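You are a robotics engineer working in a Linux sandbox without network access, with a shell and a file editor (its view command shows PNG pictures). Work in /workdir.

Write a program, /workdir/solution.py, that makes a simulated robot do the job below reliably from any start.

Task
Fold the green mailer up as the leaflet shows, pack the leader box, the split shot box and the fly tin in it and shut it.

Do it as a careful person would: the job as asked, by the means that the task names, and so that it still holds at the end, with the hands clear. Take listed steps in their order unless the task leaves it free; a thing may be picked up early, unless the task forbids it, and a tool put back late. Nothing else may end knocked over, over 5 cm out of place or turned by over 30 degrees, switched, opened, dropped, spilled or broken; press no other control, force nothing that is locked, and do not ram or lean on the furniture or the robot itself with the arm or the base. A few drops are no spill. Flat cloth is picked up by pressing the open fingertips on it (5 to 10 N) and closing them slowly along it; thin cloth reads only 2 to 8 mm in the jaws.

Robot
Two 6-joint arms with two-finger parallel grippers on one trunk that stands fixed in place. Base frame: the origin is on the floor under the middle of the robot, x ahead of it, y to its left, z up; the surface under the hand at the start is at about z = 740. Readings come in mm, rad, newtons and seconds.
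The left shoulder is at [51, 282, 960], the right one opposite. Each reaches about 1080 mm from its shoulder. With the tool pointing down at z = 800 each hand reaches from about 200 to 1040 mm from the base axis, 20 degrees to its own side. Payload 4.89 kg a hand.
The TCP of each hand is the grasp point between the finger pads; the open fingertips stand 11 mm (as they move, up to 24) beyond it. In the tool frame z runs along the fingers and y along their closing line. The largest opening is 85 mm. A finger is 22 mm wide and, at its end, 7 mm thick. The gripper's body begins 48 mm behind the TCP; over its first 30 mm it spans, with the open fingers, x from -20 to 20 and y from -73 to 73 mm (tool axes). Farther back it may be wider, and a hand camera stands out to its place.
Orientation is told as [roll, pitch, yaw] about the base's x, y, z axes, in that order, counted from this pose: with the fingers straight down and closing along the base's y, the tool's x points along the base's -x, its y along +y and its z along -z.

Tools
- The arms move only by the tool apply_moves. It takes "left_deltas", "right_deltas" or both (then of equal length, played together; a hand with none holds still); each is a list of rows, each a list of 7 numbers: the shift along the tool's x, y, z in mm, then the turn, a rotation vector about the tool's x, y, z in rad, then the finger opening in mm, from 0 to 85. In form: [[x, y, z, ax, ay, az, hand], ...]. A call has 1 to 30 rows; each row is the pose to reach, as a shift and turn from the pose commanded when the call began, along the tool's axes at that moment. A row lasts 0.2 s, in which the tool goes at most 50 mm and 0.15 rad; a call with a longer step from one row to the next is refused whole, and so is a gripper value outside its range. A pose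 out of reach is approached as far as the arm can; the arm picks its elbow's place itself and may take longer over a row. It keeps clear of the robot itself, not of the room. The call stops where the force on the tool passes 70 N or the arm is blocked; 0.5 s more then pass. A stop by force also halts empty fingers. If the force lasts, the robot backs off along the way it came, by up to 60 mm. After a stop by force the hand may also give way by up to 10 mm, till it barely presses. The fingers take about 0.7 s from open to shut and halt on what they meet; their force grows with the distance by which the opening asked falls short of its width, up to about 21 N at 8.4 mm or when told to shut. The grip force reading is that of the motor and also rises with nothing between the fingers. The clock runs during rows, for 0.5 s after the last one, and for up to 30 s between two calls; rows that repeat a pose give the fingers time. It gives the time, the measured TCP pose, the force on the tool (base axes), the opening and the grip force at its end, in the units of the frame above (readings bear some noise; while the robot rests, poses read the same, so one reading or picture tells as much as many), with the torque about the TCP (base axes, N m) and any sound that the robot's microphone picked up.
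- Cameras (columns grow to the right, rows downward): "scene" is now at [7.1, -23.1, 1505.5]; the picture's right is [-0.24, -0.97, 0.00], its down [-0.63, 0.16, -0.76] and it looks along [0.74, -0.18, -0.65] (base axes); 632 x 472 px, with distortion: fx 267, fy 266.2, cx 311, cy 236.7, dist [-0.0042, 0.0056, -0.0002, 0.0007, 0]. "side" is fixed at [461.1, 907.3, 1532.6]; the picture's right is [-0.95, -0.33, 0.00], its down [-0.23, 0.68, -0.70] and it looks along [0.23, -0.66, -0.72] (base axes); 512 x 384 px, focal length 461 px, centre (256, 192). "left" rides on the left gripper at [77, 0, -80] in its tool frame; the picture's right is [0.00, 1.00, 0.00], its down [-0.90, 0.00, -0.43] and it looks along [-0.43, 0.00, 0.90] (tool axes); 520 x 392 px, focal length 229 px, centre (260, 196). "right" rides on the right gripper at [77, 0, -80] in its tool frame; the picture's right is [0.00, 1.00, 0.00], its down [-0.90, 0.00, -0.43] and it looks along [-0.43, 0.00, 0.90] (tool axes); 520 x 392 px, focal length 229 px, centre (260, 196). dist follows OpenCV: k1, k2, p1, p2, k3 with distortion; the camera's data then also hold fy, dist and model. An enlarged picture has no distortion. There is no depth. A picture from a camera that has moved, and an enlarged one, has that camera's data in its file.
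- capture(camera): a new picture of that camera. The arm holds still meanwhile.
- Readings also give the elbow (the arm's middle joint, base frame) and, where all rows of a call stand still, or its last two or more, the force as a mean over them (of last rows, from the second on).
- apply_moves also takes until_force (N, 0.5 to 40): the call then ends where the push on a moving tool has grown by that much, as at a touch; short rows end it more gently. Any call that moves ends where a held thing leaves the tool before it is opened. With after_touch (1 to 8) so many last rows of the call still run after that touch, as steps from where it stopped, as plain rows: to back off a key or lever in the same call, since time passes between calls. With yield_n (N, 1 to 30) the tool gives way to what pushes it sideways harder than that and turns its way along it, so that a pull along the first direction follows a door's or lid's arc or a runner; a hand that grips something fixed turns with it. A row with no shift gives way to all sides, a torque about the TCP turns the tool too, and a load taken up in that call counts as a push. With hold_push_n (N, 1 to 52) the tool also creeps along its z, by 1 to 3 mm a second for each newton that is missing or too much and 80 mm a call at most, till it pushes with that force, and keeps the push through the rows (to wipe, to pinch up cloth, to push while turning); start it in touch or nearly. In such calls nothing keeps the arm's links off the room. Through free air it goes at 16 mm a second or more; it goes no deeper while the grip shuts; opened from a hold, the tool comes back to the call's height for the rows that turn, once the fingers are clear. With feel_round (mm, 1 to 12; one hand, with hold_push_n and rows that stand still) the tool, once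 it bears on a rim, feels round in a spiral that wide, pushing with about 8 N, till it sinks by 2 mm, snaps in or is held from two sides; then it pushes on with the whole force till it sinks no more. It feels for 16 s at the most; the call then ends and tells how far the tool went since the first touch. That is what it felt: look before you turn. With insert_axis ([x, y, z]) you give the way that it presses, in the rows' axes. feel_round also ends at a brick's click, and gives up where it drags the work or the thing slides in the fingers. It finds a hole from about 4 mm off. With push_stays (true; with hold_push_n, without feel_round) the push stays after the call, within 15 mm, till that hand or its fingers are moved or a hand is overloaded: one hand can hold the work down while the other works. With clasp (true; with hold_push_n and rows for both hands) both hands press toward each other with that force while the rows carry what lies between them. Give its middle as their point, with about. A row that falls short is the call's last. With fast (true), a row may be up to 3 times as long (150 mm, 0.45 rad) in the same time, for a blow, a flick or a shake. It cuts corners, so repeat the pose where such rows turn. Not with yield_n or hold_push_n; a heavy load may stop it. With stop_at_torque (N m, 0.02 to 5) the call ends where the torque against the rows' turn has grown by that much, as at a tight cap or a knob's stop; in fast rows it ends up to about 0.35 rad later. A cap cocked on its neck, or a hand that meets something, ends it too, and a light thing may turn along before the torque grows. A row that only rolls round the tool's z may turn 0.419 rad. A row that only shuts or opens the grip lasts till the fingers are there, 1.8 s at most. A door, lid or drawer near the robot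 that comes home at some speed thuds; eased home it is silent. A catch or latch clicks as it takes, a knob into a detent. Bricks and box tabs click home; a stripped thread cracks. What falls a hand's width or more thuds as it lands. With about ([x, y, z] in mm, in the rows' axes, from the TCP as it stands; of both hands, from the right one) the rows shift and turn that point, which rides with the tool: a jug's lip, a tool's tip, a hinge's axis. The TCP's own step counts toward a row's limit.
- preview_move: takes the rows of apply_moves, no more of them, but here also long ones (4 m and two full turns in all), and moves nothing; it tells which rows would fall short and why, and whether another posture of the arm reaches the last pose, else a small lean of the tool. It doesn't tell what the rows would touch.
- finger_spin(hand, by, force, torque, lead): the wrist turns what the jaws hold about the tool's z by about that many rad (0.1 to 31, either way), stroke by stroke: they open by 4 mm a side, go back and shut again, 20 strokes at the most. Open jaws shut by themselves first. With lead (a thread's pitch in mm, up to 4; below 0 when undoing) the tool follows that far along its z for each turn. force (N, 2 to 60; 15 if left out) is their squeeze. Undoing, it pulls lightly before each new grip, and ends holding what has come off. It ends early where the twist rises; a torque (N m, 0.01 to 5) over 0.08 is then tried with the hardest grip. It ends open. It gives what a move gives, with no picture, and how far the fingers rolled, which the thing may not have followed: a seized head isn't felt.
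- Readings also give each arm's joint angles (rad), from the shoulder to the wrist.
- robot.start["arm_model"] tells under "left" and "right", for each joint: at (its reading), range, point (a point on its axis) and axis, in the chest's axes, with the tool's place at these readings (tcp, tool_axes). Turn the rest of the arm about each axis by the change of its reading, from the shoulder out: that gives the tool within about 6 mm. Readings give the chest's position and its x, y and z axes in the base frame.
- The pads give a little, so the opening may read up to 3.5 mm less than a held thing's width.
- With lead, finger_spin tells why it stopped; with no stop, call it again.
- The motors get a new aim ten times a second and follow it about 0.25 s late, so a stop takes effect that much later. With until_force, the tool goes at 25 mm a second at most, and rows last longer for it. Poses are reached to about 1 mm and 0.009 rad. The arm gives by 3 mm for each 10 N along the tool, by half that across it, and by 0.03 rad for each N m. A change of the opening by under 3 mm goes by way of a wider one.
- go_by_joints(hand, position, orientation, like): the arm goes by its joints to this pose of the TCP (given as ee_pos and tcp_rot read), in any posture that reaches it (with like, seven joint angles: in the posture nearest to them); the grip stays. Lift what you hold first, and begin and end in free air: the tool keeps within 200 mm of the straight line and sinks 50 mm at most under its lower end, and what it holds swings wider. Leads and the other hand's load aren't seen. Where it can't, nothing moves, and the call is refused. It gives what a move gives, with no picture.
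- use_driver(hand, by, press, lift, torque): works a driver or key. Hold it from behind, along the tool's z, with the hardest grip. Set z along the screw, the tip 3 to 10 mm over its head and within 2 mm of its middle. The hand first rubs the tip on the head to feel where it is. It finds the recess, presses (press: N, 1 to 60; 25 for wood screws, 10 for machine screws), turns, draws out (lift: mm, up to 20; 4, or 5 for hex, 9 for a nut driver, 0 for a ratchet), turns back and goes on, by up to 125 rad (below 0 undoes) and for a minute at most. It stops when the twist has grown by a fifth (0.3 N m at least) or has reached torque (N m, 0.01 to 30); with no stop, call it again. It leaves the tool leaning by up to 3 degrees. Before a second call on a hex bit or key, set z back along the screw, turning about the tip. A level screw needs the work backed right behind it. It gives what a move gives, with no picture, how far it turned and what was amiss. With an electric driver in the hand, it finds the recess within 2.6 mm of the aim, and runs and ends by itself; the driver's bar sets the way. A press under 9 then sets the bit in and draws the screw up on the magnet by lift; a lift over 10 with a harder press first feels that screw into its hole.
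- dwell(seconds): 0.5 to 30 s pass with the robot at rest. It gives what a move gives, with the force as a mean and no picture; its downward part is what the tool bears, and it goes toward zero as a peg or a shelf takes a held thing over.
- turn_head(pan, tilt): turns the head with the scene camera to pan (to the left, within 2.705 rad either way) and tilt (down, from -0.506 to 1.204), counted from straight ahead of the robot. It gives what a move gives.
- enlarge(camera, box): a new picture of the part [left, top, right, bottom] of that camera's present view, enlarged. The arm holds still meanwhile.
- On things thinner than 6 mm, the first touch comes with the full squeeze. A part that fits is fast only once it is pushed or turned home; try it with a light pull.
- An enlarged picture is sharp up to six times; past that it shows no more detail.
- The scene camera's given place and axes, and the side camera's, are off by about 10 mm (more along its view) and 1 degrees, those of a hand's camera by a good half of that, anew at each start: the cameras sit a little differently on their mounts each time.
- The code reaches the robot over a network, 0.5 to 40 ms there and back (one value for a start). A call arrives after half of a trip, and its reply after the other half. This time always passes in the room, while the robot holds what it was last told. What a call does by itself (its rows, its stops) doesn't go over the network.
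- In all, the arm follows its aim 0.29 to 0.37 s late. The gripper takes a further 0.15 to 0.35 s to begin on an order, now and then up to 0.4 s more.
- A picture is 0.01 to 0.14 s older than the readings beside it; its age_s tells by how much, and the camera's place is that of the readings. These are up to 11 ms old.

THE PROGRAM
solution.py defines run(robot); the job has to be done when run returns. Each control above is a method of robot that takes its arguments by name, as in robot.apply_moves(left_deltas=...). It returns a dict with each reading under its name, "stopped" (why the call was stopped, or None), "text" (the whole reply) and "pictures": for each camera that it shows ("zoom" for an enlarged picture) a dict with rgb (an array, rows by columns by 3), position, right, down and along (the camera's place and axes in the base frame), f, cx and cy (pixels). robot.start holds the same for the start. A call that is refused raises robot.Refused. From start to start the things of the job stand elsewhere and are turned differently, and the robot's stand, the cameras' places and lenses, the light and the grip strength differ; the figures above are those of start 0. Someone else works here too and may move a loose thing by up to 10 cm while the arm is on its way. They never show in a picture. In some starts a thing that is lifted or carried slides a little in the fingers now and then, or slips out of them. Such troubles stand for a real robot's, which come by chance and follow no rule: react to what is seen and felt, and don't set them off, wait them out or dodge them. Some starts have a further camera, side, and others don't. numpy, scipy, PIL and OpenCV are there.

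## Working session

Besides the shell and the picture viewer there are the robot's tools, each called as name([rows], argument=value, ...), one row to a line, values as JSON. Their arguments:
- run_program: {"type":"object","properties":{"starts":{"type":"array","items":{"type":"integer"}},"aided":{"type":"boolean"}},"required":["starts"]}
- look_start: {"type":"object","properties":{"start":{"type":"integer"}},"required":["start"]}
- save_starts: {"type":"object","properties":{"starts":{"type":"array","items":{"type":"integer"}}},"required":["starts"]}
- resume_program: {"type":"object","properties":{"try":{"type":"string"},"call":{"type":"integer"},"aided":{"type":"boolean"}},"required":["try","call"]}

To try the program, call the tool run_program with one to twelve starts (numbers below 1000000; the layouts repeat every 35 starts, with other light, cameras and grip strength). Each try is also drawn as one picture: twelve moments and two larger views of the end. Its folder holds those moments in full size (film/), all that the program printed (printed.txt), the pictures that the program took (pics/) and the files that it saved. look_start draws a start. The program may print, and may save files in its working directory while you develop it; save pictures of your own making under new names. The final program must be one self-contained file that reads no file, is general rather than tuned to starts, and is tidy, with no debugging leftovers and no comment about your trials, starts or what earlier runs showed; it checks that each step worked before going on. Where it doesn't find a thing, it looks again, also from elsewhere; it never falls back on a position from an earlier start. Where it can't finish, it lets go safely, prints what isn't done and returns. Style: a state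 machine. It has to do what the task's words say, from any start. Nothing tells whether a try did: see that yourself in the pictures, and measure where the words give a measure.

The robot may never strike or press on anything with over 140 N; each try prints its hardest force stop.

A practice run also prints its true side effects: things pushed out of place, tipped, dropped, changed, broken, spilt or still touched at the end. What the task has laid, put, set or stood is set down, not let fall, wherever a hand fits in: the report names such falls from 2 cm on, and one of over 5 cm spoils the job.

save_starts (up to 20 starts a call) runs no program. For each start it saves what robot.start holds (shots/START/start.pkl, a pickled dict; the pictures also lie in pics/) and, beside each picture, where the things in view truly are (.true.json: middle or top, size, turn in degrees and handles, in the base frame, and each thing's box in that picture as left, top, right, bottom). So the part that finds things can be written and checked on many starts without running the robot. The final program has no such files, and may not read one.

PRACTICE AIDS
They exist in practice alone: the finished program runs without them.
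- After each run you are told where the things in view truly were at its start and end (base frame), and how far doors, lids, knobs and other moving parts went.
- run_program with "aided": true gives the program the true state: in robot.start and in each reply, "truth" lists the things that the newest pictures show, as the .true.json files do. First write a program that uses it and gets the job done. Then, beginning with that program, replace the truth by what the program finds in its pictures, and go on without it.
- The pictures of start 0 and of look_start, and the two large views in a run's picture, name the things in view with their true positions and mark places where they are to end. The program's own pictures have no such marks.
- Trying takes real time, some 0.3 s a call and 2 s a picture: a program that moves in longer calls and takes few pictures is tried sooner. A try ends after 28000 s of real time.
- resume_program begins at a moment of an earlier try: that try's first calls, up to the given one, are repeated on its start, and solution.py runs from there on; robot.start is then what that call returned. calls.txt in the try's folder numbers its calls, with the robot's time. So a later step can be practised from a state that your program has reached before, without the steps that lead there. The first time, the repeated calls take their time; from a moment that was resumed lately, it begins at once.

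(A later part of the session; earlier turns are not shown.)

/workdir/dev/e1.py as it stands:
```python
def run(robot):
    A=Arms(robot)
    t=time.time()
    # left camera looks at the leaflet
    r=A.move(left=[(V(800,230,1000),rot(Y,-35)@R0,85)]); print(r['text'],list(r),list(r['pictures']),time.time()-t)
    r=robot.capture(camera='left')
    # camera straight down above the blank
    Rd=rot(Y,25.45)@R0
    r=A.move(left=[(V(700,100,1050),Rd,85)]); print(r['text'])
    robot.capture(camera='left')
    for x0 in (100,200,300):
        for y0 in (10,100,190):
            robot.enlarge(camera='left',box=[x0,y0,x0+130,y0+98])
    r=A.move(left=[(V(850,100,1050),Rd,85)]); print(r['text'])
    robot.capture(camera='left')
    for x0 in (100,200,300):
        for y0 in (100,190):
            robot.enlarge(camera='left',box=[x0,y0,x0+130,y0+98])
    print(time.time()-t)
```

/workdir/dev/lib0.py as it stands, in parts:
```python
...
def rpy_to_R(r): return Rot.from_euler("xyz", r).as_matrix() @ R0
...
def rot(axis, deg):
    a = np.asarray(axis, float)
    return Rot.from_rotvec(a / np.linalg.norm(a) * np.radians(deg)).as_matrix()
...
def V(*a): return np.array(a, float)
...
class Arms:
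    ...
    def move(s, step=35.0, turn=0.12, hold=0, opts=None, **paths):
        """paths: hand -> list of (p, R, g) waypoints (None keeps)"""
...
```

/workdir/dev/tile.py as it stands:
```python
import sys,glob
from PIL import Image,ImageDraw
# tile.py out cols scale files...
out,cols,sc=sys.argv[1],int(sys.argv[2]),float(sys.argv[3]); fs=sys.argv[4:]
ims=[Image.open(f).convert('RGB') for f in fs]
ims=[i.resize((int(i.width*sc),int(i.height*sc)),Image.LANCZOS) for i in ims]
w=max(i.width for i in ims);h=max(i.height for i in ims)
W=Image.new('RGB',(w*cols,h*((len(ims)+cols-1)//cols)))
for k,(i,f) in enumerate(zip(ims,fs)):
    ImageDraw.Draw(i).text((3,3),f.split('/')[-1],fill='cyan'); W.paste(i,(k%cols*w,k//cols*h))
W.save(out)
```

run_program(starts=[0])

```text
start 0: the program ran to its end; ended at 70 s after 35 calls; force stops 0; side effects: none; picture: runs/005_start0/film.png
truly, at the start (base frame, mm): green mailer middle [633.0, 69.0, 741.0], turned -98.0 degrees; leader box middle [667.0, -347.0, 748.0], turned 115.0 degrees; green mailer inside top [637.0, 69.0, 743.0], turned -98.0 degrees; split shot box middle [759.0, -198.0, 748.0], turned 96.0 degrees; fly tin middle [543.0, 287.0, 749.0], turned -57.0 degrees; green mailer left front ear middle [569.0, 197.0, 741.0], turned to -0.0 degrees (shut 90.0, open 0.0); green mailer left wall top middle [656.0, 232.0, 741.0], turned to -0.0 degrees (shut 90.0, open 0.0); green mailer left inner wall middle [661.0, 266.0, 741.0], turned to -0.0 degrees (shut 90.0, open 0.0); green mailer left outer wall middle [651.0, 198.0, 741.0], turned to -0.0 degrees (shut 90.0, open 0.0); green mailer front wall middle [551.0, 81.0, 741.0], turned to 0.0 degrees (shut 90.0, open 0.0); green mailer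 left back ear middle [730.0, 174.0, 741.0], turned to 0.0 degrees (shut 90.0, open 0.0); green mailer right inner wall middle [605.0, -128.0, 741.0], turned to -0.0 degrees (shut 90.0, open 0.0); green mailer right wall top middle [610.0, -94.0, 741.0], turned to -0.0 degrees (shut 90.0, open 0.0); green mailer back wall middle [715.0, 57.0, 741.0], turned to -0.0 degrees (shut 90.0, open 0.0); green mailer right outer wall middle [615.0, -59.0, 741.0], turned to -0.0 degrees (shut 90.0, open 0.0); green mailer right back ear middle [697.0, -59.0, 741.0], turned to 0.0 degrees (shut 90.0, open 0.0)
truly, at the end (base frame, mm): green mailer middle [633.0, 69.0, 741.0], turned -98.0 degrees; leader box middle [667.0, -347.0, 748.0], turned 115.0 degrees; green mailer inside top [637.0, 69.0, 743.0], turned -98.0 degrees; split shot box middle [759.0, -198.0, 748.0], turned 96.0 degrees; fly tin middle [543.0, 287.0, 749.0], turned -57.0 degrees; green mailer right inner wall middle [605.0, -128.0, 741.0], turned to -0.0 degrees (shut 90.0, open 0.0); green mailer right wall top middle [610.0, -94.0, 741.0], turned to -0.0 degrees (shut 90.0, open 0.0); green mailer right front ear middle [536.0, -36.0, 741.0], turned to -0.0 degrees (shut 90.0, open 0.0); green mailer right outer wall middle [615.0, -59.0, 741.0], turned to -0.0 degrees (shut 90.0, open 0.0); green mailer front wall middle [551.0, 81.0, 741.0], turned to 0.0 degrees (shut 90.0, open 0.0); green mailer right back ear middle [697.0, -59.0, 741.0], turned to 0.0 degrees (shut 90.0, open 0.0); green mailer back wall middle [715.0, 57.0, 741.0], turned to -0.0 degrees (shut 90.0, open 0.0); green mailer left front ear middle [569.0, 197.0, 741.0], turned to -0.0 degrees (shut 90.0, open 0.0); green mailer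 left outer wall middle [651.0, 198.0, 741.0], turned to -0.0 degrees (shut 90.0, open 0.0); green mailer right lid wing middle [780.0, -63.0, 741.0], turned to 0.0 degrees (shut 90.0, open 0.0); green mailer lid middle [796.0, 46.0, 741.0], turned to -0.0 degrees (shut 90.0, open 0.0)
truly, parts that move: green mailer left front ear turns from 90 (shut) to 0 (open) degrees: -0 at the start, -0 to -0 on the way, -0 at the end; green mailer left wall top turns from 90 (shut) to 0 (open) degrees: -0 at the start, -0 to -0 on the way, -0 at the end; green mailer left inner wall turns from 90 (shut) to 0 (open) degrees: -0 at the start, -0 to -0 on the way, -0 at the end; green mailer left outer wall turns from 90 (shut) to 0 (open) degrees: -0 at the start, -0 to -0 on the way, -0 at the end; green mailer front wall turns from 90 (shut) to 0 (open) degrees: 0 at the start, 0 to 0 on the way, 0 at the end; green mailer left back ear turns from 90 (shut) to 0 (open) degrees: 0 at the start, 0 to 0 on the way, 0 at the end; green mailer right inner wall turns from 90 (shut) to 0 (open) degrees: -0 at the start, -0 to -0 on the way, -0 at the end; green mailer right wall top turns from 90 (shut) to 0 (open) degrees: -0 at the start, -0 to -0 on the way, -0 at the end
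ight hand): the force on the tool changed by as much as was asked; the commanded pose now lies on the row's line, as far along as the tool got
20 [559.6, -260.8, 764.1] [-0.3, -0.3, 0.1] 20.5 39.2
   [559.6, -260.8, 764.1] [0.0, -0.3, 1.4]
   [559.6, -260.7, 764.1] [-1.6, -0.3, 5.0]
   [559.3, -260.7, 781.7] [-0.7, 1.1, -0.5]
STOPPED stopped in row 14 (right hand): the force on the tool changed by as much as was asked; the commanded pose now lies on the row's line, as far along as the tool got
0 [560.4, -260.1, 763.8] [-0.7, 0.5, 1.2] 0.0 48.9
time: 48.9
left_ee_pos: [559.7, 254.1, 983.4]
left_tcp_rot: [0.0, 0.0, 0.0]
left_ft_force: [0.1, 0.0, -0.6]
left_ft_torque: [0.01, -0.03, -0.02]
left_finger_gap: 85.3
left_gripper_force: 0.2
left_joint angles: [0.063, 0.117, 0.0, 1.864, 1.983, 1.571, 0.063]
left_elbow: [109.9, 409.6, 1382.4]
right_ee_pos: [560.4, -260.1, 763.8]
right_tcp_rot: [0.0, 0.0, 0.0]
right_ft_force: [-0.7, 0.5, 1.2]
right_ft_torque: [0.01, 0.0, -0.01]
right_finger_gap: 0.0
right_gripper_force: 15.4
right_joint angles: [0.051, 0.483, 0.0, 2.091, 2.574, 1.571, 0.051]
right_elbow: [253.8, -404.3, 1335.8]
right joints allow a turn about the tool's z of: [2.967, -2.967]
chest position: [-0.0, 0.1, 959.9]
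chest axes: [[1.0, 0.0, 0.0], [0.0, 1.0, 0.0], [0.0, 0.0, 1.0]]
head pan, tilt: [-0.243, 0.71]
stopped in row 14 (right hand): the force on the tool changed by as much as was asked; the commanded pose now lies on the row's line, as far along as the tool got
   [560.4, -260.1, 763.8] [-0.4, 0.2, 0.2]
   [560.4, -260.0, 763.8] [-1.1, -0.3, 5.2]
   [560.3, -260.3, 782.2] [-0.2, -0.4, 0.6]
time: 59.1
left_ee_pos: [559.6, 0.1, 860.1]
left_tcp_rot: [0.002, 1.217, 1.567]
left_ft_force: [-0.5, 0.3, -0.6]
left_ft_torque: [0.01, -0.02, 0.02]
left_finger_gap: 85.3
left_gripper_force: 0.1
left_joint angles: [0.115, 0.719, 0.0, 2.047, 3.058, 0.37, 1.883]
left_elbow: [337.8, 381.2, 1280.7]
right_ee_pos: [560.8, -229.7, 930.1]
right_tcp_rot: [0.0, 0.0, 0.0]
right_ft_force: [0.2, 0.1, 0.3]
right_ft_torque: [-0.05, -0.02, 0.03]
right_finger_gap: 0.0
right_gripper_force: 15.7
right_joint angles: [0.112, 0.199, 0.0, 1.92, 2.121, 1.571, 0.112]
right_elbow: [141.8, -402.7, 1378.3]
left joints allow a turn about the tool's z of: [4.887, -1.047]
chest position: [0.1, 0.1, 959.9]
chest axes: [[1.0, 0.0, -0.0002], [0.0, 1.0, 0.0], [0.0002, 0.0, 1.0]]
head pan, tilt: [-0.243, 0.71]
[560.0, -129.5, 849.8]
[560.8, -129.8, 849.7]
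[560.8, -129.8, 849.7]
[560.8, -129.8, 849.7]
```

```bash
cd /workdir; grep -v STOPPED runs/005_start0/printed.txt | head -12;  python3 dev/tile.py my/a.png 2 1.3 $(ls runs/005_start0/pics/*left.png | tail -4)
```

```text
85 [559.8, -259.9, 750.8] [-0.1, 0.6, 0.4] 85.4 9.0
   [559.8, -259.9, 750.8] [0.2, 0.0, -0.1]
   [559.8, -259.9, 750.7] [-1.2, -0.2, 5.9]
   [560.1, -259.8, 769.0] [0.5, 0.0, 0.2]
60 [559.8, -260.0, 758.8] [0.7, 0.1, 0.4] 60.3 19.6
   [559.9, -260.0, 758.8] [-0.7, -0.2, -0.2]
   [559.9, -259.9, 758.7] [-1.2, -0.1, 4.7]
   [560.0, -260.2, 776.3] [-0.3, -0.2, -1.3]
40 [559.9, -260.1, 762.3] [-0.5, -0.2, -0.5] 40.4 29.7
   [559.9, -260.0, 762.3] [0.1, -0.4, 0.0]
   [559.9, -260.0, 762.3] [-1.1, -1.6, 5.0]
   [560.2, -259.1, 780.4] [-0.6, 0.0, -0.4]
```

View /workdir/my/a.png

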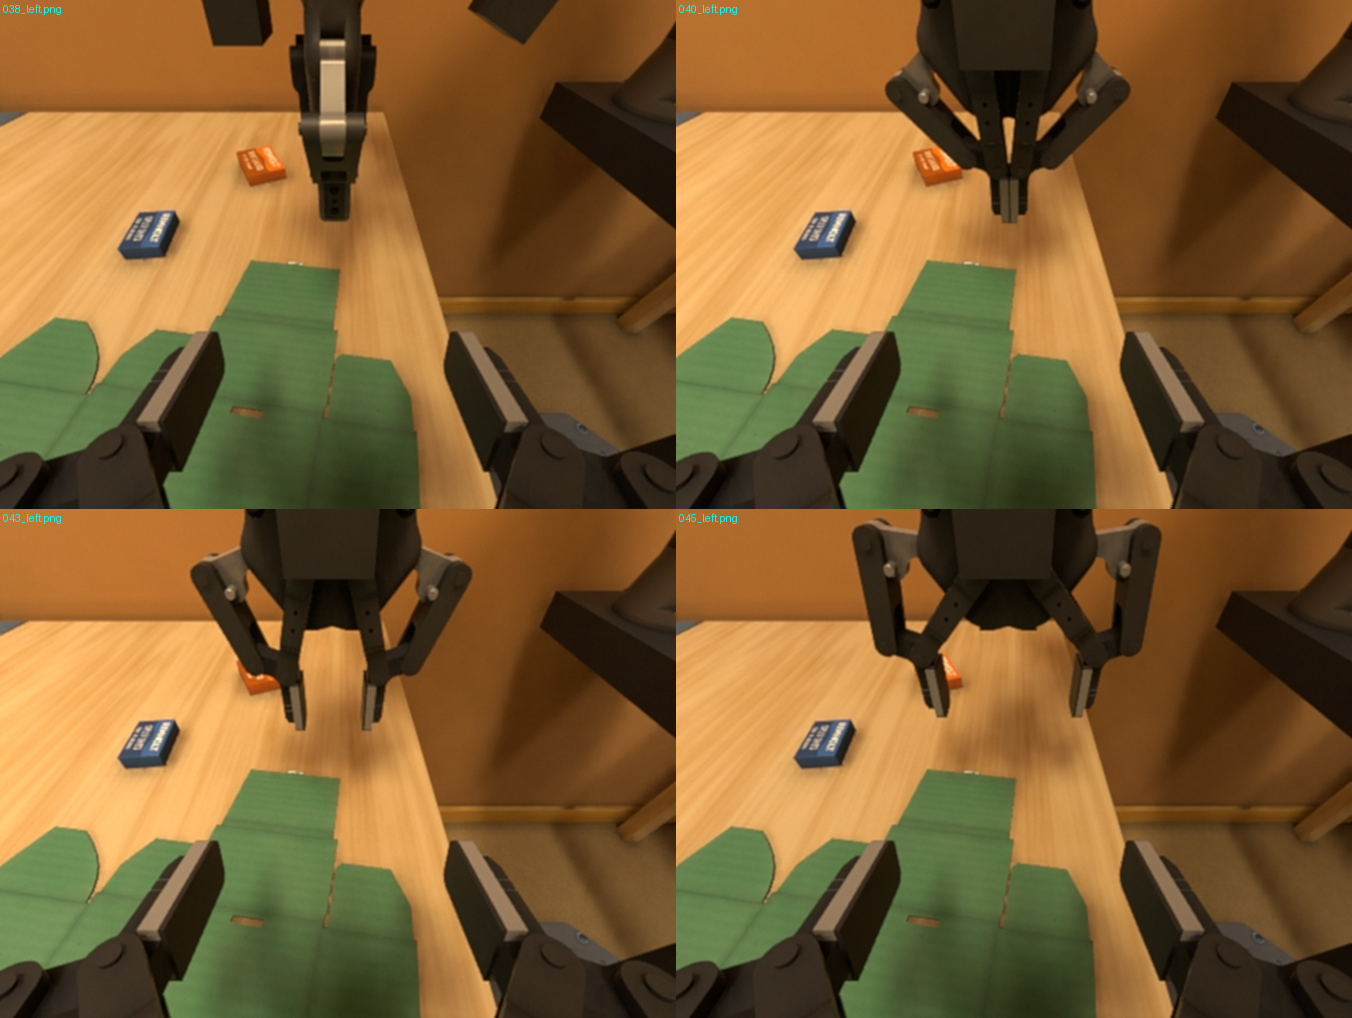

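```bash
cd /workdir; cat > dev/lib1.py <<'E'
LOG=open('log.txt','w')
def log(*a): print(*a,file=LOG,flush=True)
print_=print
def print(*a,file=None,flush=None): print_(*a,file=LOG,flush=True)
def tiplen(g): return float(np.interp(g,[0,10,20,30,40,50,60,70,78,85],[23.8,24.2,24.1,23.4,22.3,20.8,18.8,16.1,13.5,10.8]))
SHORT={'front wall':'F','back wall':'B','lid':'lid','tuck flap':'T'}
def ang(r):
    o={}
    for t in r.get('truth',[]):
        n=t['name'].replace('green mailer ','')
        if 'now' in t: o[SHORT.get(n,''.join(w[0] for w in n.split()))]=round(t['now'])
        if t['name']=='green mailer': o['M']=(*map(int,t['centre']),int(t['yaw']),t['tilt'])
    return ' '.join(f'{k}={v}' for k,v in sorted(o.items()) if v!=0)
def true_frame(r):
    T={t['name']:t for t in r['truth']}; m=T['green mailer']
    yaw=m['yaw']
    if 'green mailer left outer wall' in T and 'green mailer right outer wall' in T:
        d=V(*T['green mailer right outer wall']['pivot'])-T['green mailer left outer wall']['pivot']
        yaw=(yaw+np.degrees(np.arctan2(d[1],d[0])))/2
    return V(m['centre'][0],m['centre'][1],740.),rot(Z,yaw)
def orient(d,cam):
    """tool z along d, tool x (camera side) as near to cam as can be"""
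    z=V(*d)/np.linalg.norm(d); x=V(*cam)-z*(z@V(*cam)); x/=np.linalg.norm(x)
    return np.array([x,np.cross(z,x),z]).T
class Dev(Arms):
    def frame(s,o,Q): s.o,s.Q=o,Q
    def P(s,tip,R,g,off=(0,0,0)):
        Rw=s.Q@R
        return (s.o+s.Q@V(*tip)-Rw@(V(0,0,tiplen(g))+V(*off)),Rw,g)
    def tip(s,h,off=(0,0,0)):
        r=s.last
        return s.Q.T@(V(*r[h+'_ee_pos'])+rpy_to_R(r[h+'_tcp_rot'])@(V(0,0,tiplen(r[h+'_finger_gap']))+V(*off))-s.o)
    def F(s,h): return s.Q.T@V(*s.last[h+'_ft_force'])
    def st(s,tag=''):
        r=s.last
        extra=[l for l in r['text'].split('\n') if any(w in l for w in ('reach','sound','click','thud','heard','clear of','short'))]
        log(f"{tag} t={r['time']} L{s.tip('left')} F{s.F('left')} g{r['left_finger_gap']} R{s.tip('right')} F{s.F('right')} g{r['right_finger_gap']} | {ang(r)}",*extra)
    def look(s,cam='scene',at=(0,30,30),w=600):
        c=s.robot.start['pictures'].get(cam) or s.__dict__.setdefault('c_'+cam,None) or s.robot.capture(camera=cam)['pictures'][cam]
        s.__dict__['c_'+cam]=c
        d=s.o+s.Q@V(*at)-c['position']; z=d@c['along']; x=c['cx']+c['f']*(d@c['right'])/z; y=c['cy']+c['f']*(d@c['down'])/z
        h=w/2*c['f']/z; H,W=c['rgb'].shape[:2]
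        r=s.robot.enlarge(camera=cam,box=[int(max(0,x-h)),int(max(0,y-h*.75)),int(min(W,x+h)),int(min(H,y+h*.75))])
        log('   look',cam,ang(r)); return r
def cs(a): return np.cos(np.radians(a)),np.sin(np.radians(a))
E
cat > dev/e3.py <<'E'
def run(robot):
    A=Dev(robot); A.frame(*true_frame(robot.start)); P=A.P
    Rr=orient((-.6,-0.2,-1),(1,0,0)); Rl=orient((0,0,-1),(0,-1,0))
    A.move(right=[P((60,35,60),Rr,0)],left=[P((-50,-132,60),Rl,0)]); A.st('above')
    A.move(right=[P((60,35,15),Rr,0)],left=[P((-50,-132,8),Rl,0)]); A.st('near')
    A.move(right=[P((60,35,2),Rr,0)],left=[P((-50,-132,0.3),Rl,0)],step=3,hold=2); A.st('hold')
    A.look()
    A.move(left=[P((-50,-118,0.3),Rl,0)],step=1,opts=dict(until_force=3)); A.st('touch')
    v0=A.tip('left')[1]+11; r0=62
    for a in (0,3,6,10,15,20,30,40,50,60,70,80,90):
        c,s=cs(a); r=r0-1.5
        A.move(left=[P((-50,v0+r0-r*c-11,0.3+r*s-max(0,a-40)*.3),Rl,0)],step=3,hold=2); A.st(f'a{a}')
    A.look(); A.look('side')
    A.move(left=[P((-50,-150,45),Rl,0)],step=10,hold=2); A.st('free')
    for t in (1,3,10,30):
        A.last=robot.dwell(seconds=t); A.st('dwell')
    A.look('side')
E
cat dev/lib0.py dev/lib1.py dev/e3.py > solution.py
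```

```text
(no output)
```

run_program(starts=[0], aided=true)

```text
start 0: the program ran to its end; ended at 81 s after 26 calls; force stops 0; side effects: order box is still touched; picture: runs/006_start0/film.png
truly, at the start (base frame, mm): green mailer middle [633.0, 69.0, 741.0], turned -98.0 degrees; leader box middle [667.0, -347.0, 748.0], turned 115.0 degrees; green mailer inside top [637.0, 69.0, 743.0], turned -98.0 degrees; split shot box middle [759.0, -198.0, 748.0], turned 96.0 degrees; fly tin middle [543.0, 287.0, 749.0], turned -57.0 degrees; green mailer left front ear middle [569.0, 197.0, 741.0], turned to -0.0 degrees (shut 90.0, open 0.0); green mailer left wall top middle [656.0, 232.0, 741.0], turned to -0.0 degrees (shut 90.0, open 0.0); green mailer left inner wall middle [661.0, 266.0, 741.0], turned to -0.0 degrees (shut 90.0, open 0.0); green mailer left outer wall middle [651.0, 198.0, 741.0], turned to -0.0 degrees (shut 90.0, open 0.0); green mailer front wall middle [551.0, 81.0, 741.0], turned to 0.0 degrees (shut 90.0, open 0.0); green mailer left back ear middle [730.0, 174.0, 741.0], turned to 0.0 degrees (shut 90.0, open 0.0); green mailer right inner wall middle [605.0, -128.0, 741.0], turned to -0.0 degrees (shut 90.0, open 0.0); green mailer right wall top middle [610.0, -94.0, 741.0], turned to -0.0 degrees (shut 90.0, open 0.0); green mailer back wall middle [715.0, 57.0, 741.0], turned to -0.0 degrees (shut 90.0, open 0.0); green mailer right outer wall middle [615.0, -59.0, 741.0], turned to -0.0 degrees (shut 90.0, open 0.0); green mailer right back ear middle [697.0, -59.0, 741.0], turned to 0.0 degrees (shut 90.0, open 0.0)
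truly, at the end (base frame, mm): green mailer middle [635.0, 70.0, 741.0], turned -99.0 degrees; leader box middle [667.0, -347.0, 748.0], turned 115.0 degrees; green mailer inside top [639.0, 69.0, 743.0], turned -99.0 degrees; split shot box middle [759.0, -198.0, 748.0], turned 96.0 degrees; fly tin middle [543.0, 287.0, 749.0], turned -57.0 degrees; green mailer right back ear middle [697.0, -60.0, 742.0], turned to 0.0 degrees (shut 90.0, open 0.0); green mailer right outer wall middle [614.0, -59.0, 742.0], turned to 0.0 degrees (shut 90.0, open 0.0); green mailer back wall middle [717.0, 56.0, 741.0], turned to 0.0 degrees (shut 90.0, open 0.0); green mailer right wall top middle [609.0, -93.0, 742.0], turned to -0.0 degrees (shut 90.0, open 0.0); green mailer front wall middle [554.0, 83.0, 742.0], turned to 0.1 degrees (shut 90.0, open 0.0); green mailer left front ear middle [574.0, 199.0, 742.0], turned to 0.0 degrees (shut 90.0, open 0.0); green mailer right front ear middle [536.0, -33.0, 742.0], turned to 0.0 degrees (shut 90.0, open 0.0); green mailer right lid wing middle [780.0, -66.0, 741.0], turned to 0.0 degrees (shut 90.0, open 0.0); green mailer right inner wall middle [603.0, -127.0, 742.0], turned to -0.0 degrees (shut 90.0, open 0.0); green mailer lid middle [798.0, 43.0, 742.0], turned to -0.0 degrees (shut 90.0, open 0.0); green mailer left outer wall middle [656.0, 198.0, 742.0], turned to -0.0 degrees (shut 90.0, open 0.0)
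truly, parts that move: green mailer left front ear turns from 90 (shut) to 0 (open) degrees: -0 at the start, -0 to -0 on the way, 0 at the end; green mailer left wall top turns from 90 (shut) to 0 (open) degrees: -0 at the start, -0 to -0 on the way, -0 at the end; green mailer left inner wall turns from 90 (shut) to 0 (open) degrees: -0 at the start, -0 to -0 on the way, -0 at the end; green mailer left outer wall turns from 90 (shut) to 0 (open) degrees: -0 at the start, -0 to -0 on the way, -0 at the end; green mailer front wall turns from 90 (shut) to 0 (open) degrees: 0 at the start, 0 to 0.1 on the way, 0.1 at the end; green mailer left back ear turns from 90 (shut) to 0 (open) degrees: 0 at the start, 0 to 0 on the way, 0 at the end; green mailer right inner wall turns from 90 (shut) to 0 (open) degrees: -0 at the start, -0 to -0 on the way, -0 at the end; green mailer right wall top turns from 90 (shut) to 0 (open) degrees: -0 at the start, -0 to -0 on the way, -0 at the end
```

```bash
cd /workdir; cat > dev/last.sh <<'E'
#!/bin/bash
# last.sh [cols scale]: log of the newest run and a sheet of its pictures
d=$(ls -d runs/* | sort -V | tail -1); echo $d; cat $d/log.txt | cut -c1-${W:-230}
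f=$(ls $d/pics/*.png | grep -v /000_ | sort -V); [ -n "$f" ] && python3 dev/tile.py my/a.png ${1:-3} ${2:-0.8} $f
E
chmod +x dev/last.sh; dev/last.sh 2 1
```

```text
runs/006_start0
above t=3.4 L[ -50.6 -131.3   60.3] F[-0.3  0.2  0.2] g0.0 R[59.8 35.3 59.5] F[ 0.  -0.1 -0.4] g0.1 | M=(633, 69, 741, -98, 0)
near t=4.5 L[ -50.4 -131.6    8.2] F[-0.1  0.6  0.3] g0.0 R[59.8 34.6 14.5] F[ 0.7 -0.1  0.6] g0.1 | M=(633, 69, 741, -98, 0)
hold t=6.6 L[ -50.2 -131.8    0.7] F[-0.  -0.6 -0.8] g0.0 R[59.9 35.1  8.1] F[ 1.8 -3.1 15.6] g0.1 | M=(633, 69, 741, -98, 0)
   look scene M=(633, 69, 741, -98, 0)
STOPPED stopped in row 12 (left hand): the force on the tool changed by as much as was asked; the commanded pose now lies on the row's line, as far along as the tool got
touch t=9.5 L[ -50.8 -123.3    0.8] F[-0.7  0.1 -0.5] g0.0 R[60.2 36.   8.7] F[-0.   0.3  1.4] g0.1 | M=(635, 69, 741, -99, 0)
a0 t=10.8 L[ -50.  -122.4    0.2] F[-0.3 -1.7  0.5] g0.0 R[60.2 36.   8.7] F[-0.5 -0.4  2.3] g0.1 | M=(635, 70, 741, -99, 0)
a3 t=12.4 L[ -50.3 -122.2    3.2] F[0.3 0.1 0.3] g0.0 R[60.3 36.   8.7] F[0.7 0.7 2.1] g0.1 | M=(635, 70, 741, -99, 0)
a6 t=13.9 L[ -50.1 -122.2    6.1] F[-0.1 -0.9  0.2] g0.0 R[60.3 35.9  8.7] F[0.3 0.2 1.5] g0.1 | M=(635, 70, 741, -99, 0)
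a10 t=15.4 L[ -49.9 -121.3   10.3] F[ 0.2  0.7 -0.2] g0.0 R[60.3 35.9  8.7] F[-0.1  0.6  2. ] g0.1 | M=(635, 70, 741, -99, 0)
a15 t=16.9 L[ -49.6 -120.2   15.9] F[ 0.4 -0.5  0.6] g0.0 R[60.3 35.9  8.7] F[0.2 1.1 2.3] g0.1 | M=(635, 70, 741, -99, 0)
a20 t=18.5 L[ -49.4 -118.    20.4] F[ 1.  -0.1 -1.1] g0.0 R[60.3 35.9  8.7] F[ 0.  -0.1  2.1] g0.1 | M=(635, 70, 741, -99, 0)
a30 t=20.4 L[ -50.  -114.    30.1] F[0.2 1.5 0.2] g0.0 R[60.3 35.9  8.7] F[1.4 0.7 2. ] g0.1 | M=(635, 70, 741, -99, 0)
a40 t=22.3 L[ -49.1 -108.2   38.4] F[ 0.  -0.3 -0.1] g0.0 R[60.3 35.9  8.7] F[0.1 0.9 2. ] g0.1 | M=(635, 70, 741, -99, 0)
a50 t=24.1 L[ -49.4 -100.9   43.3] F[-0.1 -0.8 -0.1] g0.0 R[60.3 35.9  8.7] F[-0.3 -0.2  1.8] g0.1 | M=(635, 70, 741, -99, 0)
a60 t=26.0 L[-49.3 -92.   46.7] F[-0.1  1.4  1.3] g0.0 R[60.3 35.9  8.7] F[-0.4  0.   2.5] g0.1 | M=(635, 70, 741, -99, 0)
a70 t=27.9 L[-49.3 -82.7  47.7] F[ 0.4 -0.   0. ] g0.0 R[60.3 35.9  8.7] F[-0.1 -0.7  2.2] g0.1 | M=(635, 70, 741, -99, 0)
a80 t=29.8 L[-49.  -72.2  48.1] F[-0.  -0.5 -0.5] g0.0 R[60.3 35.9  8.7] F[-0.9 -0.4  2.9] g0.1 | M=(635, 70, 741, -99, 0)
a90 t=31.8 L[-48.7 -61.8  45. ] F[ 0.5 -0.6  0.6] g0.0 R[60.3 35.9  8.7] F[0.7 0.7 1.4] g0.1 | M=(635, 70, 741, -99, 0)
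   look scene M=(635, 70, 741, -99, 0)
   look side M=(635, 70, 741, -99, 0)
free t=34.8 L[ -50.5 -149.3   44.7] F[-0.7 -0.8 -0.1] g0.0 R[60.3 35.9  8.7] F[ 0.8 -0.4  2.6] g0.1 | M=(635, 70, 741, -99, 0)
dwell t=36.3 L[ -50.5 -149.3   44.7] F[-0.3 -0.1 -0.2] g0.0 R[60.3 35.9  8.7] F[0.4 0.5 2.5] g0.1 | M=(635, 70, 741, -99, 0)
dwell t=39.9 L[ -50.5 -149.3   44.7] F[-0.4 -0.8  0.5] g0.0 R[60.3 35.9  8.7] F[ 0.1 -0.4  2.1] g0.1 | M=(635, 70, 741, -99, 0)
dwell t=50.4 L[ -50.5 -149.3   44.7] F[-0.1 -0.3  0.2] g0.0 R[60.2 35.8  8.7] F[0.5 0.5 1.6] g0.1 | M=(635, 70, 741, -99, 0)
dwell t=81.0 L[ -50.5 -149.3   44.7] F[-0.1 -0.2  0.4] g0.0 R[60.2 35.8  8.7] F[0.1 0.  2.2] g0.1 | M=(635, 70, 741, -99, 0)
   look side M=(635, 70, 741, -99, 0)
```

```bash
cd /workdir; cat >> dev/lib1.py <<'E'
def low(R,g):
    """how far the lowest fingertip corner lies under the tip's middle"""
    return 11*abs(R[2,0])+(g/2+7)*abs(R[2,1])
E
cat > dev/e3.py <<'E'
def run(robot):
    A=Dev(robot); A.frame(*true_frame(robot.start)); P=A.P
    Rr=orient((-.45,0,-1),(1,0,0)); Rl=orient((0,0,-1),(0,-1,0)); z=low(Rr,60)
    A.move(right=[P((70,0,60),Rr,60)],left=[P((-50,-132,60),Rl,0)]); A.st('above')
    A.move(right=[P((70,0,15),Rr,60)],left=[P((-50,-132,8),Rl,0)]); A.st('near')
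    A.move(right=[P((70,0,z-4),Rr,60)],left=[P((-50,-132,0.),Rl,0)],step=3,hold=2); A.st('hold')
    for v in (-126,-125,-124,-123,-122):
        A.move(left=[P((-50,v,0.),Rl,0)],step=1); A.st('touch')
    r0=62
    for a in (1,2,3,6,10,15,20,30,40,50,60,70,80,90):
        c,s=cs(a); r=r0-2.7
        A.move(left=[P((-50,-51.7-r*c-11,r*s-max(0,a-40)*.3),Rl,0)],step=3); A.st(f'a{a}')
    A.look(); A.look('side')
    A.move(left=[P((-50,-150,45),Rl,0)],step=10,hold=2); A.st('free')
    for t in (1,3,10):
        A.last=robot.dwell(seconds=t); A.st('dwell')
    A.look('side')
E
cat dev/lib0.py dev/lib1.py dev/e3.py > solution.py
```

```text
(no output)
```

run_program(starts=[0], aided=true)

```text
start 0: the program ran to its end; ended at 49 s after 29 calls; force stops 0; side effects: order box is still touched; picture: runs/007_start0/film.png
truly, at the start (base frame, mm): green mailer middle [633.0, 69.0, 741.0], turned -98.0 degrees; leader box middle [667.0, -347.0, 748.0], turned 115.0 degrees; green mailer inside top [637.0, 69.0, 743.0], turned -98.0 degrees; split shot box middle [759.0, -198.0, 748.0], turned 96.0 degrees; fly tin middle [543.0, 287.0, 749.0], turned -57.0 degrees; green mailer left front ear middle [569.0, 197.0, 741.0], turned to -0.0 degrees (shut 90.0, open 0.0); green mailer left wall top middle [656.0, 232.0, 741.0], turned to -0.0 degrees (shut 90.0, open 0.0); green mailer left inner wall middle [661.0, 266.0, 741.0], turned to -0.0 degrees (shut 90.0, open 0.0); green mailer left outer wall middle [651.0, 198.0, 741.0], turned to -0.0 degrees (shut 90.0, open 0.0); green mailer front wall middle [551.0, 81.0, 741.0], turned to 0.0 degrees (shut 90.0, open 0.0); green mailer left back ear middle [730.0, 174.0, 741.0], turned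 to 0.0 degrees (shut 90.0, open 0.0); green mailer right inner wall middle [605.0, -128.0, 741.0], turned to -0.0 degrees (shut 90.0, open 0.0); green mailer right wall top middle [610.0, -94.0, 741.0], turned to -0.0 degrees (shut 90.0, open 0.0); green mailer back wall middle [715.0, 57.0, 741.0], turned to -0.0 degrees (shut 90.0, open 0.0); green mailer right outer wall middle [615.0, -59.0, 741.0], turned to -0.0 degrees (shut 90.0, open 0.0); green mailer right back ear middle [697.0, -59.0, 741.0], turned to 0.0 degrees (shut 90.0, open 0.0)
truly, at the end (base frame, mm): green mailer middle [635.0, 69.0, 741.0], turned -99.0 degrees; leader box middle [667.0, -347.0, 748.0], turned 115.0 degrees; green mailer inside top [639.0, 68.0, 743.0], turned -99.0 degrees; split shot box middle [759.0, -198.0, 748.0], turned 96.0 degrees; fly tin middle [543.0, 287.0, 749.0], turned -57.0 degrees; green mailer right outer wall middle [615.0, -60.0, 741.0], turned to 0.0 degrees (shut 90.0, open 0.0); green mailer right wall top middle [609.0, -94.0, 742.0], turned to -0.0 degrees (shut 90.0, open 0.0); green mailer right front ear middle [536.0, -35.0, 742.0], turned to 0.0 degrees (shut 90.0, open 0.0); green mailer right back ear middle [697.0, -60.0, 742.0], turned to 0.0 degrees (shut 90.0, open 0.0); green mailer front wall middle [553.0, 82.0, 742.0], turned to 0.5 degrees (shut 90.0, open 0.0); green mailer back wall middle [717.0, 56.0, 741.0], turned to 0.0 degrees (shut 90.0, open 0.0); green mailer left front ear middle [572.0, 198.0, 742.0], turned to -0.0 degrees (shut 90.0, open 0.0); green mailer right inner wall middle [604.0, -128.0, 742.0], turned to -0.0 degrees (shut 90.0, open 0.0); green mailer right lid wing middle [780.0, -65.0, 741.0], turned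 to 0.0 degrees (shut 90.0, open 0.0); green mailer lid middle [797.0, 43.0, 742.0], turned to -0.0 degrees (shut 90.0, open 0.0); green mailer left outer wall middle [655.0, 197.0, 741.0], turned to -0.0 degrees (shut 90.0, open 0.0)
truly, parts that move: green mailer left front ear turns from 90 (shut) to 0 (open) degrees: -0 at the start, -0 to -0 on the way, -0 at the end; green mailer left wall top turns from 90 (shut) to 0 (open) degrees: -0 at the start, -0 to -0 on the way, -0 at the end; green mailer left inner wall turns from 90 (shut) to 0 (open) degrees: -0 at the start, -0 to -0 on the way, -0 at the end; green mailer left outer wall turns from 90 (shut) to 0 (open) degrees: -0 at the start, -0 to -0 on the way, -0 at the end; green mailer front wall turns from 90 (shut) to 0 (open) degrees: 0 at the start, 0 to 4.4 on the way, 0.5 at the end; green mailer left back ear turns from 90 (shut) to 0 (open) degrees: 0 at the start, 0 to 0 on the way, 0 at the end; green mailer right inner wall turns from 90 (shut) to 0 (open) degrees: -0 at the start, -0 to -0 on the way, -0 at the end; green mailer right wall top turns from 90 (shut) to 0 (open) degrees: -0 at the start, -0 to -0 on the way, -0 at the end
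```

```bash
cd /workdir; dev/last.sh 2 1
```

```text
runs/007_start0
above t=3.4 L[ -50.1 -130.8   59.9] F[-0.3  0.3  0.1] g0.0 R[69.8  0.6 59.7] F[-0.1 -0.2 -0.4] g60.5 | M=(633, 69, 741, -98, 0)
near t=4.5 L[ -50.1 -131.6    8.6] F[-0.1  0.6  0.3] g0.0 R[69.6 -0.5 14.4] F[ 0.7 -0.1  0.6] g60.5 | M=(633, 69, 741, -98, 0)
hold t=6.6 L[ -50.  -131.7    0.9] F[-0.  -0.6 -0.8] g0.0 R[69.6  0.7  6.9] F[ 1.   0.1 14.3] g62.3 | M=(633, 69, 741, -98, 0)
touch t=8.7 L[ -50.3 -126.8    0.5] F[0.4 0.8 0.4] g0.0 R[69.5  0.6  6.9] F[ 1.6 -1.9 14.1] g62.3 | M=(633, 69, 741, -98, 0)
touch t=9.9 L[ -49.9 -125.8    0.1] F[-0.  -0.4  0. ] g0.0 R[69.5  0.6  6.9] F[ 1.5 -1.8 13.2] g62.3 | M=(633, 69, 741, -98, 0)
touch t=11.0 L[ -50.5 -125.     0.3] F[ 1.9 -1.5  0.5] g0.0 R[69.5  0.7  6.9] F[-0.1 -0.9 15.1] g62.3 | M=(633, 69, 741, -98, 0)
touch t=11.9 L[ -50.8 -124.3    0.4] F[-0.7 -4.3  0.9] g0.0 R[69.5  0.9  6.9] F[ 0.6 -0.8 13.7] g62.3 | M=(634, 69, 741, -99, 0)
touch t=13.1 L[ -51.4 -123.5    0.2] F[-2.6 -6.1  0.9] g0.0 R[69.5  0.9  6.9] F[ 0.4 -0.2 13.2] g62.3 | M=(634, 69, 741, -99, 0)
a1 t=14.0 L[ -51.2 -122.8    0.9] F[-0.6 -3.8 -0.8] g0.0 R[69.4  1.   6.9] F[ 0.1 -0.1 13.1] g62.3 | M=(635, 69, 741, -99, 0)
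a2 t=14.9 L[ -50.9 -122.8    1.5] F[-1.2 -2.8  0.1] g0.0 R[69.4  1.   6.9] F[-0.1 -0.1 12.9] g62.3 | F=1 M=(635, 69, 741, -99, 0)
a3 t=15.8 L[ -50.6 -122.6    2.3] F[-0.5 -4.2 -0.1] g0.0 R[69.4  1.   6.9] F[-0.7  0.3 13.4] g62.3 | F=2 M=(635, 69, 741, -99, 0)
a6 t=17.0 L[ -50.8 -122.8    5.4] F[-0.5 -4.2 -1. ] g0.0 R[69.4  1.   6.9] F[ 0.7  0.5 13.4] g62.3 | F=4 M=(635, 69, 741, -99, 0)
a10 t=18.1 L[ -50.7 -121.5   10.2] F[0.2 0.2 0.2] g0.0 R[69.4  1.1  6.9] F[ 0.3 -0.1 13.4] g62.3 | M=(635, 69, 741, -99, 0)
a15 t=19.2 L[ -50.3 -120.5   15.1] F[ 0.2 -0.1  0.3] g0.0 R[69.4  1.   6.9] F[ 0.2 -0.2 13.3] g62.3 | M=(635, 69, 741, -99, 0)
a20 t=20.4 L[ -50.5 -118.9   20.1] F[ 0.1  0.5 -0.1] g0.0 R[69.4  1.   6.9] F[ 0.6  0.3 13.7] g62.3 | M=(635, 69, 741, -99, 0)
a30 t=21.9 L[ -50.3 -114.3   29.9] F[ 0.7 -0.1  0.1] g0.0 R[69.4  1.   6.9] F[-0.3 -0.6 13.8] g62.3 | M=(635, 69, 741, -99, 0)
a40 t=23.4 L[ -49.9 -108.6   38.9] F[-1.3 -0.3 -0.1] g0.0 R[69.4  1.   6.9] F[-0.4  0.1 13.1] g62.3 | M=(635, 69, 741, -99, 0)
a50 t=24.7 L[ -49.9 -101.2   42.5] F[ 0.1  0.8 -0.3] g0.0 R[69.4  1.   6.9] F[-0.8  0.5 13.1] g62.3 | M=(635, 69, 741, -99, 0)
a60 t=26.1 L[-49.6 -92.5  45.9] F[-0.8 -0.   0.3] g0.0 R[69.4  1.   6.9] F[ 0.9 -0.6 14.7] g62.3 | M=(635, 69, 741, -99, 0)
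a70 t=27.6 L[-50.7 -83.6  47.4] F[ 0.5 -0.   1. ] g0.0 R[69.4  0.9  6.9] F[ 0.7 -0.  13. ] g62.3 | M=(635, 69, 741, -99, 0)
a80 t=29.1 L[-50.3 -73.4  46.3] F[0.1 0.  0. ] g0.0 R[69.4  1.   6.9] F[-0.5 -0.3 13.7] g62.3 | M=(635, 69, 741, -99, 0)
a90 t=30.6 L[-50.2 -63.3  44.4] F[-0.  -0.5  0. ] g0.0 R[69.4  1.   6.9] F[ 1.  -0.7 14. ] g62.3 | M=(635, 69, 741, -99, 0)
   look scene M=(635, 69, 741, -99, 0)
   look side M=(635, 69, 741, -99, 0)
free t=33.7 L[ -50.4 -150.5   44.8] F[-0.3 -0.1 -0.2] g0.0 R[69.3  1.   6.9] F[-0.5 -0.1 12.7] g62.3 | M=(635, 69, 741, -99, 0)
dwell t=35.2 L[ -50.4 -150.5   44.7] F[-0.4 -0.1 -0.1] g0.0 R[69.3  1.   6.9] F[-0.   0.1 13.3] g62.3 | M=(635, 69, 741, -99, 0)
dwell t=38.7 L[ -50.4 -150.5   44.7] F[-0.3 -0.1 -0.2] g0.0 R[69.3  1.   6.9] F[ 0.3  0.7 13. ] g62.3 | M=(635, 69, 741, -99, 0)
dwell t=49.3 L[ -50.4 -150.5   44.7] F[ 0.  -0.1 -0.2] g0.0 R[69.4  0.9  6.9] F[ 0.2  0.2 12.7] g62.3 | M=(635, 69, 741, -99, 0)
   look side M=(635, 69, 741, -99, 0)
```

```bash
cd /workdir; cat > dev/e3.py <<'E'
def run(robot):
    A=Dev(robot); A.frame(*true_frame(robot.start)); P=A.P
    Rr=orient((0,-.65,-1),(0,-1,0)); Rl=orient((0,0,-1),(0,-1,0)); z=low(Rr,60)
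    A.move(left=[P((-25,-132,60),Rl,0)]); A.st('above')
    A.move(right=[P((-10,20,100),Rr,60)]); A.st('above')
    A.move(right=[P((-10,20,15),Rr,60)],left=[P((-25,-132,8),Rl,0)]); A.st('near')
    A.move(right=[P((-10,20,z-10),Rr,60)],left=[P((-25,-132,0.),Rl,0)],step=3,hold=2); A.st('hold')
    for v in (-125,-123,-121,-119):
        A.move(left=[P((-25,v,-0.3),Rl,0)],step=1); A.st('touch')
    r0=62
    for a in (2,4,6,8,10,15,20,30,40,50,60,70,80,90):
        c,s=cs(a); r=r0-5.7
        A.move(left=[P((-25,-51.7-r*c-11,r*s-max(0,a-40)*.3),Rl,0)],step=3); A.st(f'a{a}')
    A.look(); A.look('side')
    A.move(left=[P((-25,-150,45),Rl,0)],step=10,hold=2); A.st('free')
    for t in (1,3,10):
        A.last=robot.dwell(seconds=t); A.st('dwell')
    A.look('side')
E
cat dev/lib0.py dev/lib1.py dev/e3.py > solution.py
```

```text
(no output)
```

run_program(starts=[0], aided=true)

```text
start 0: the program ran to its end; ended at 52 s after 29 calls; force stops 0; side effects: order box is still touched; picture: runs/008_start0/film.png
truly, at the start (base frame, mm): green mailer middle [633.0, 69.0, 741.0], turned -98.0 degrees; leader box middle [667.0, -347.0, 748.0], turned 115.0 degrees; green mailer inside top [637.0, 69.0, 743.0], turned -98.0 degrees; split shot box middle [759.0, -198.0, 748.0], turned 96.0 degrees; fly tin middle [543.0, 287.0, 749.0], turned -57.0 degrees; green mailer left front ear middle [569.0, 197.0, 741.0], turned to -0.0 degrees (shut 90.0, open 0.0); green mailer left wall top middle [656.0, 232.0, 741.0], turned to -0.0 degrees (shut 90.0, open 0.0); green mailer left inner wall middle [661.0, 266.0, 741.0], turned to -0.0 degrees (shut 90.0, open 0.0); green mailer left outer wall middle [651.0, 198.0, 741.0], turned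 to -0.0 degrees (shut 90.0, open 0.0); green mailer front wall middle [551.0, 81.0, 741.0], turned to 0.0 degrees (shut 90.0, open 0.0); green mailer left back ear middle [730.0, 174.0, 741.0], turned to 0.0 degrees (shut 90.0, open 0.0); green mailer right inner wall middle [605.0, -128.0, 741.0], turned to -0.0 degrees (shut 90.0, open 0.0); green mailer right wall top middle [610.0, -94.0, 741.0], turned to -0.0 degrees (shut 90.0, open 0.0); green mailer back wall middle [715.0, 57.0, 741.0], turned to -0.0 degrees (shut 90.0, open 0.0); green mailer right outer wall middle [615.0, -59.0, 741.0], turned to -0.0 degrees (shut 90.0, open 0.0); green mailer right back ear middle [697.0, -59.0, 741.0], turned to 0.0 degrees (shut 90.0, open 0.0)
truly, at the end (base frame, mm): green mailer middle [638.0, 69.0, 741.0], turned -98.0 degrees; leader box middle [667.0, -347.0, 748.0], turned 115.0 degrees; green mailer inside top [641.0, 68.0, 743.0], turned -98.0 degrees; split shot box middle [759.0, -198.0, 748.0], turned 96.0 degrees; fly tin middle [543.0, 287.0, 749.0], turned -57.0 degrees; green mailer back wall middle [720.0, 57.0, 741.0], turned to 0.0 degrees (shut 90.0, open 0.0); green mailer front wall middle [564.0, 80.0, 762.0], turned to 41.8 degrees (shut 90.0, open 0.0); green mailer left back ear middle [735.0, 173.0, 742.0], turned to 0.0 degrees (shut 90.0, open 0.0); green mailer left outer wall middle [657.0, 197.0, 742.0], turned to 0.0 degrees (shut 90.0, open 0.0); green mailer left front ear middle [582.0, 196.0, 762.0], turned to 0.0 degrees (shut 90.0, open 0.0); green mailer lid middle [800.0, 45.0, 742.0], turned to -0.0 degrees (shut 90.0, open 0.0); green mailer right back ear middle [701.0, -59.0, 742.0], turned to 0.0 degrees (shut 90.0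, open 0.0); green mailer right outer wall middle [618.0, -60.0, 742.0], turned to 0.0 degrees (shut 90.0, open 0.0); green mailer left wall top middle [662.0, 232.0, 742.0], turned to -0.0 degrees (shut 90.0, open 0.0); green mailer right front ear middle [547.0, -37.0, 762.0], turned to 0.0 degrees (shut 90.0, open 0.0); green mailer left lid wing middle [816.0, 153.0, 742.0], turned to -0.0 degrees (shut 90.0, open 0.0)
truly, parts that move: green mailer left front ear turns from 90 (shut) to 0 (open) degrees: -0 at the start, -0 to -0 on the way, 0 at the end; green mailer left wall top turns from 90 (shut) to 0 (open) degrees: -0 at the start, -0 to -0 on the way, -0 at the end; green mailer left inner wall turns from 90 (shut) to 0 (open) degrees: -0 at the start, -0 to -0 on the way, -0 at the end; green mailer left outer wall turns from 90 (shut) to 0 (open) degrees: -0 at the start, -0 to -0 on the way, 0 at the end; green mailer front wall turns from 90 (shut) to 0 (open) degrees: 0 at the start, 0 to 85.9 on the way, 41.8 at the end; green mailer left back ear turns from 90 (shut) to 0 (open) degrees: 0 at the start, 0 to 0 on the way, 0 at the end; green mailer right inner wall turns from 90 (shut) to 0 (open) degrees: -0 at the start, -0 to -0 on the way, -0 at the end; green mailer right wall top turns from 90 (shut) to 0 (open) degrees: -0 at the start, -0 to -0 on the way, -0 at the end
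```

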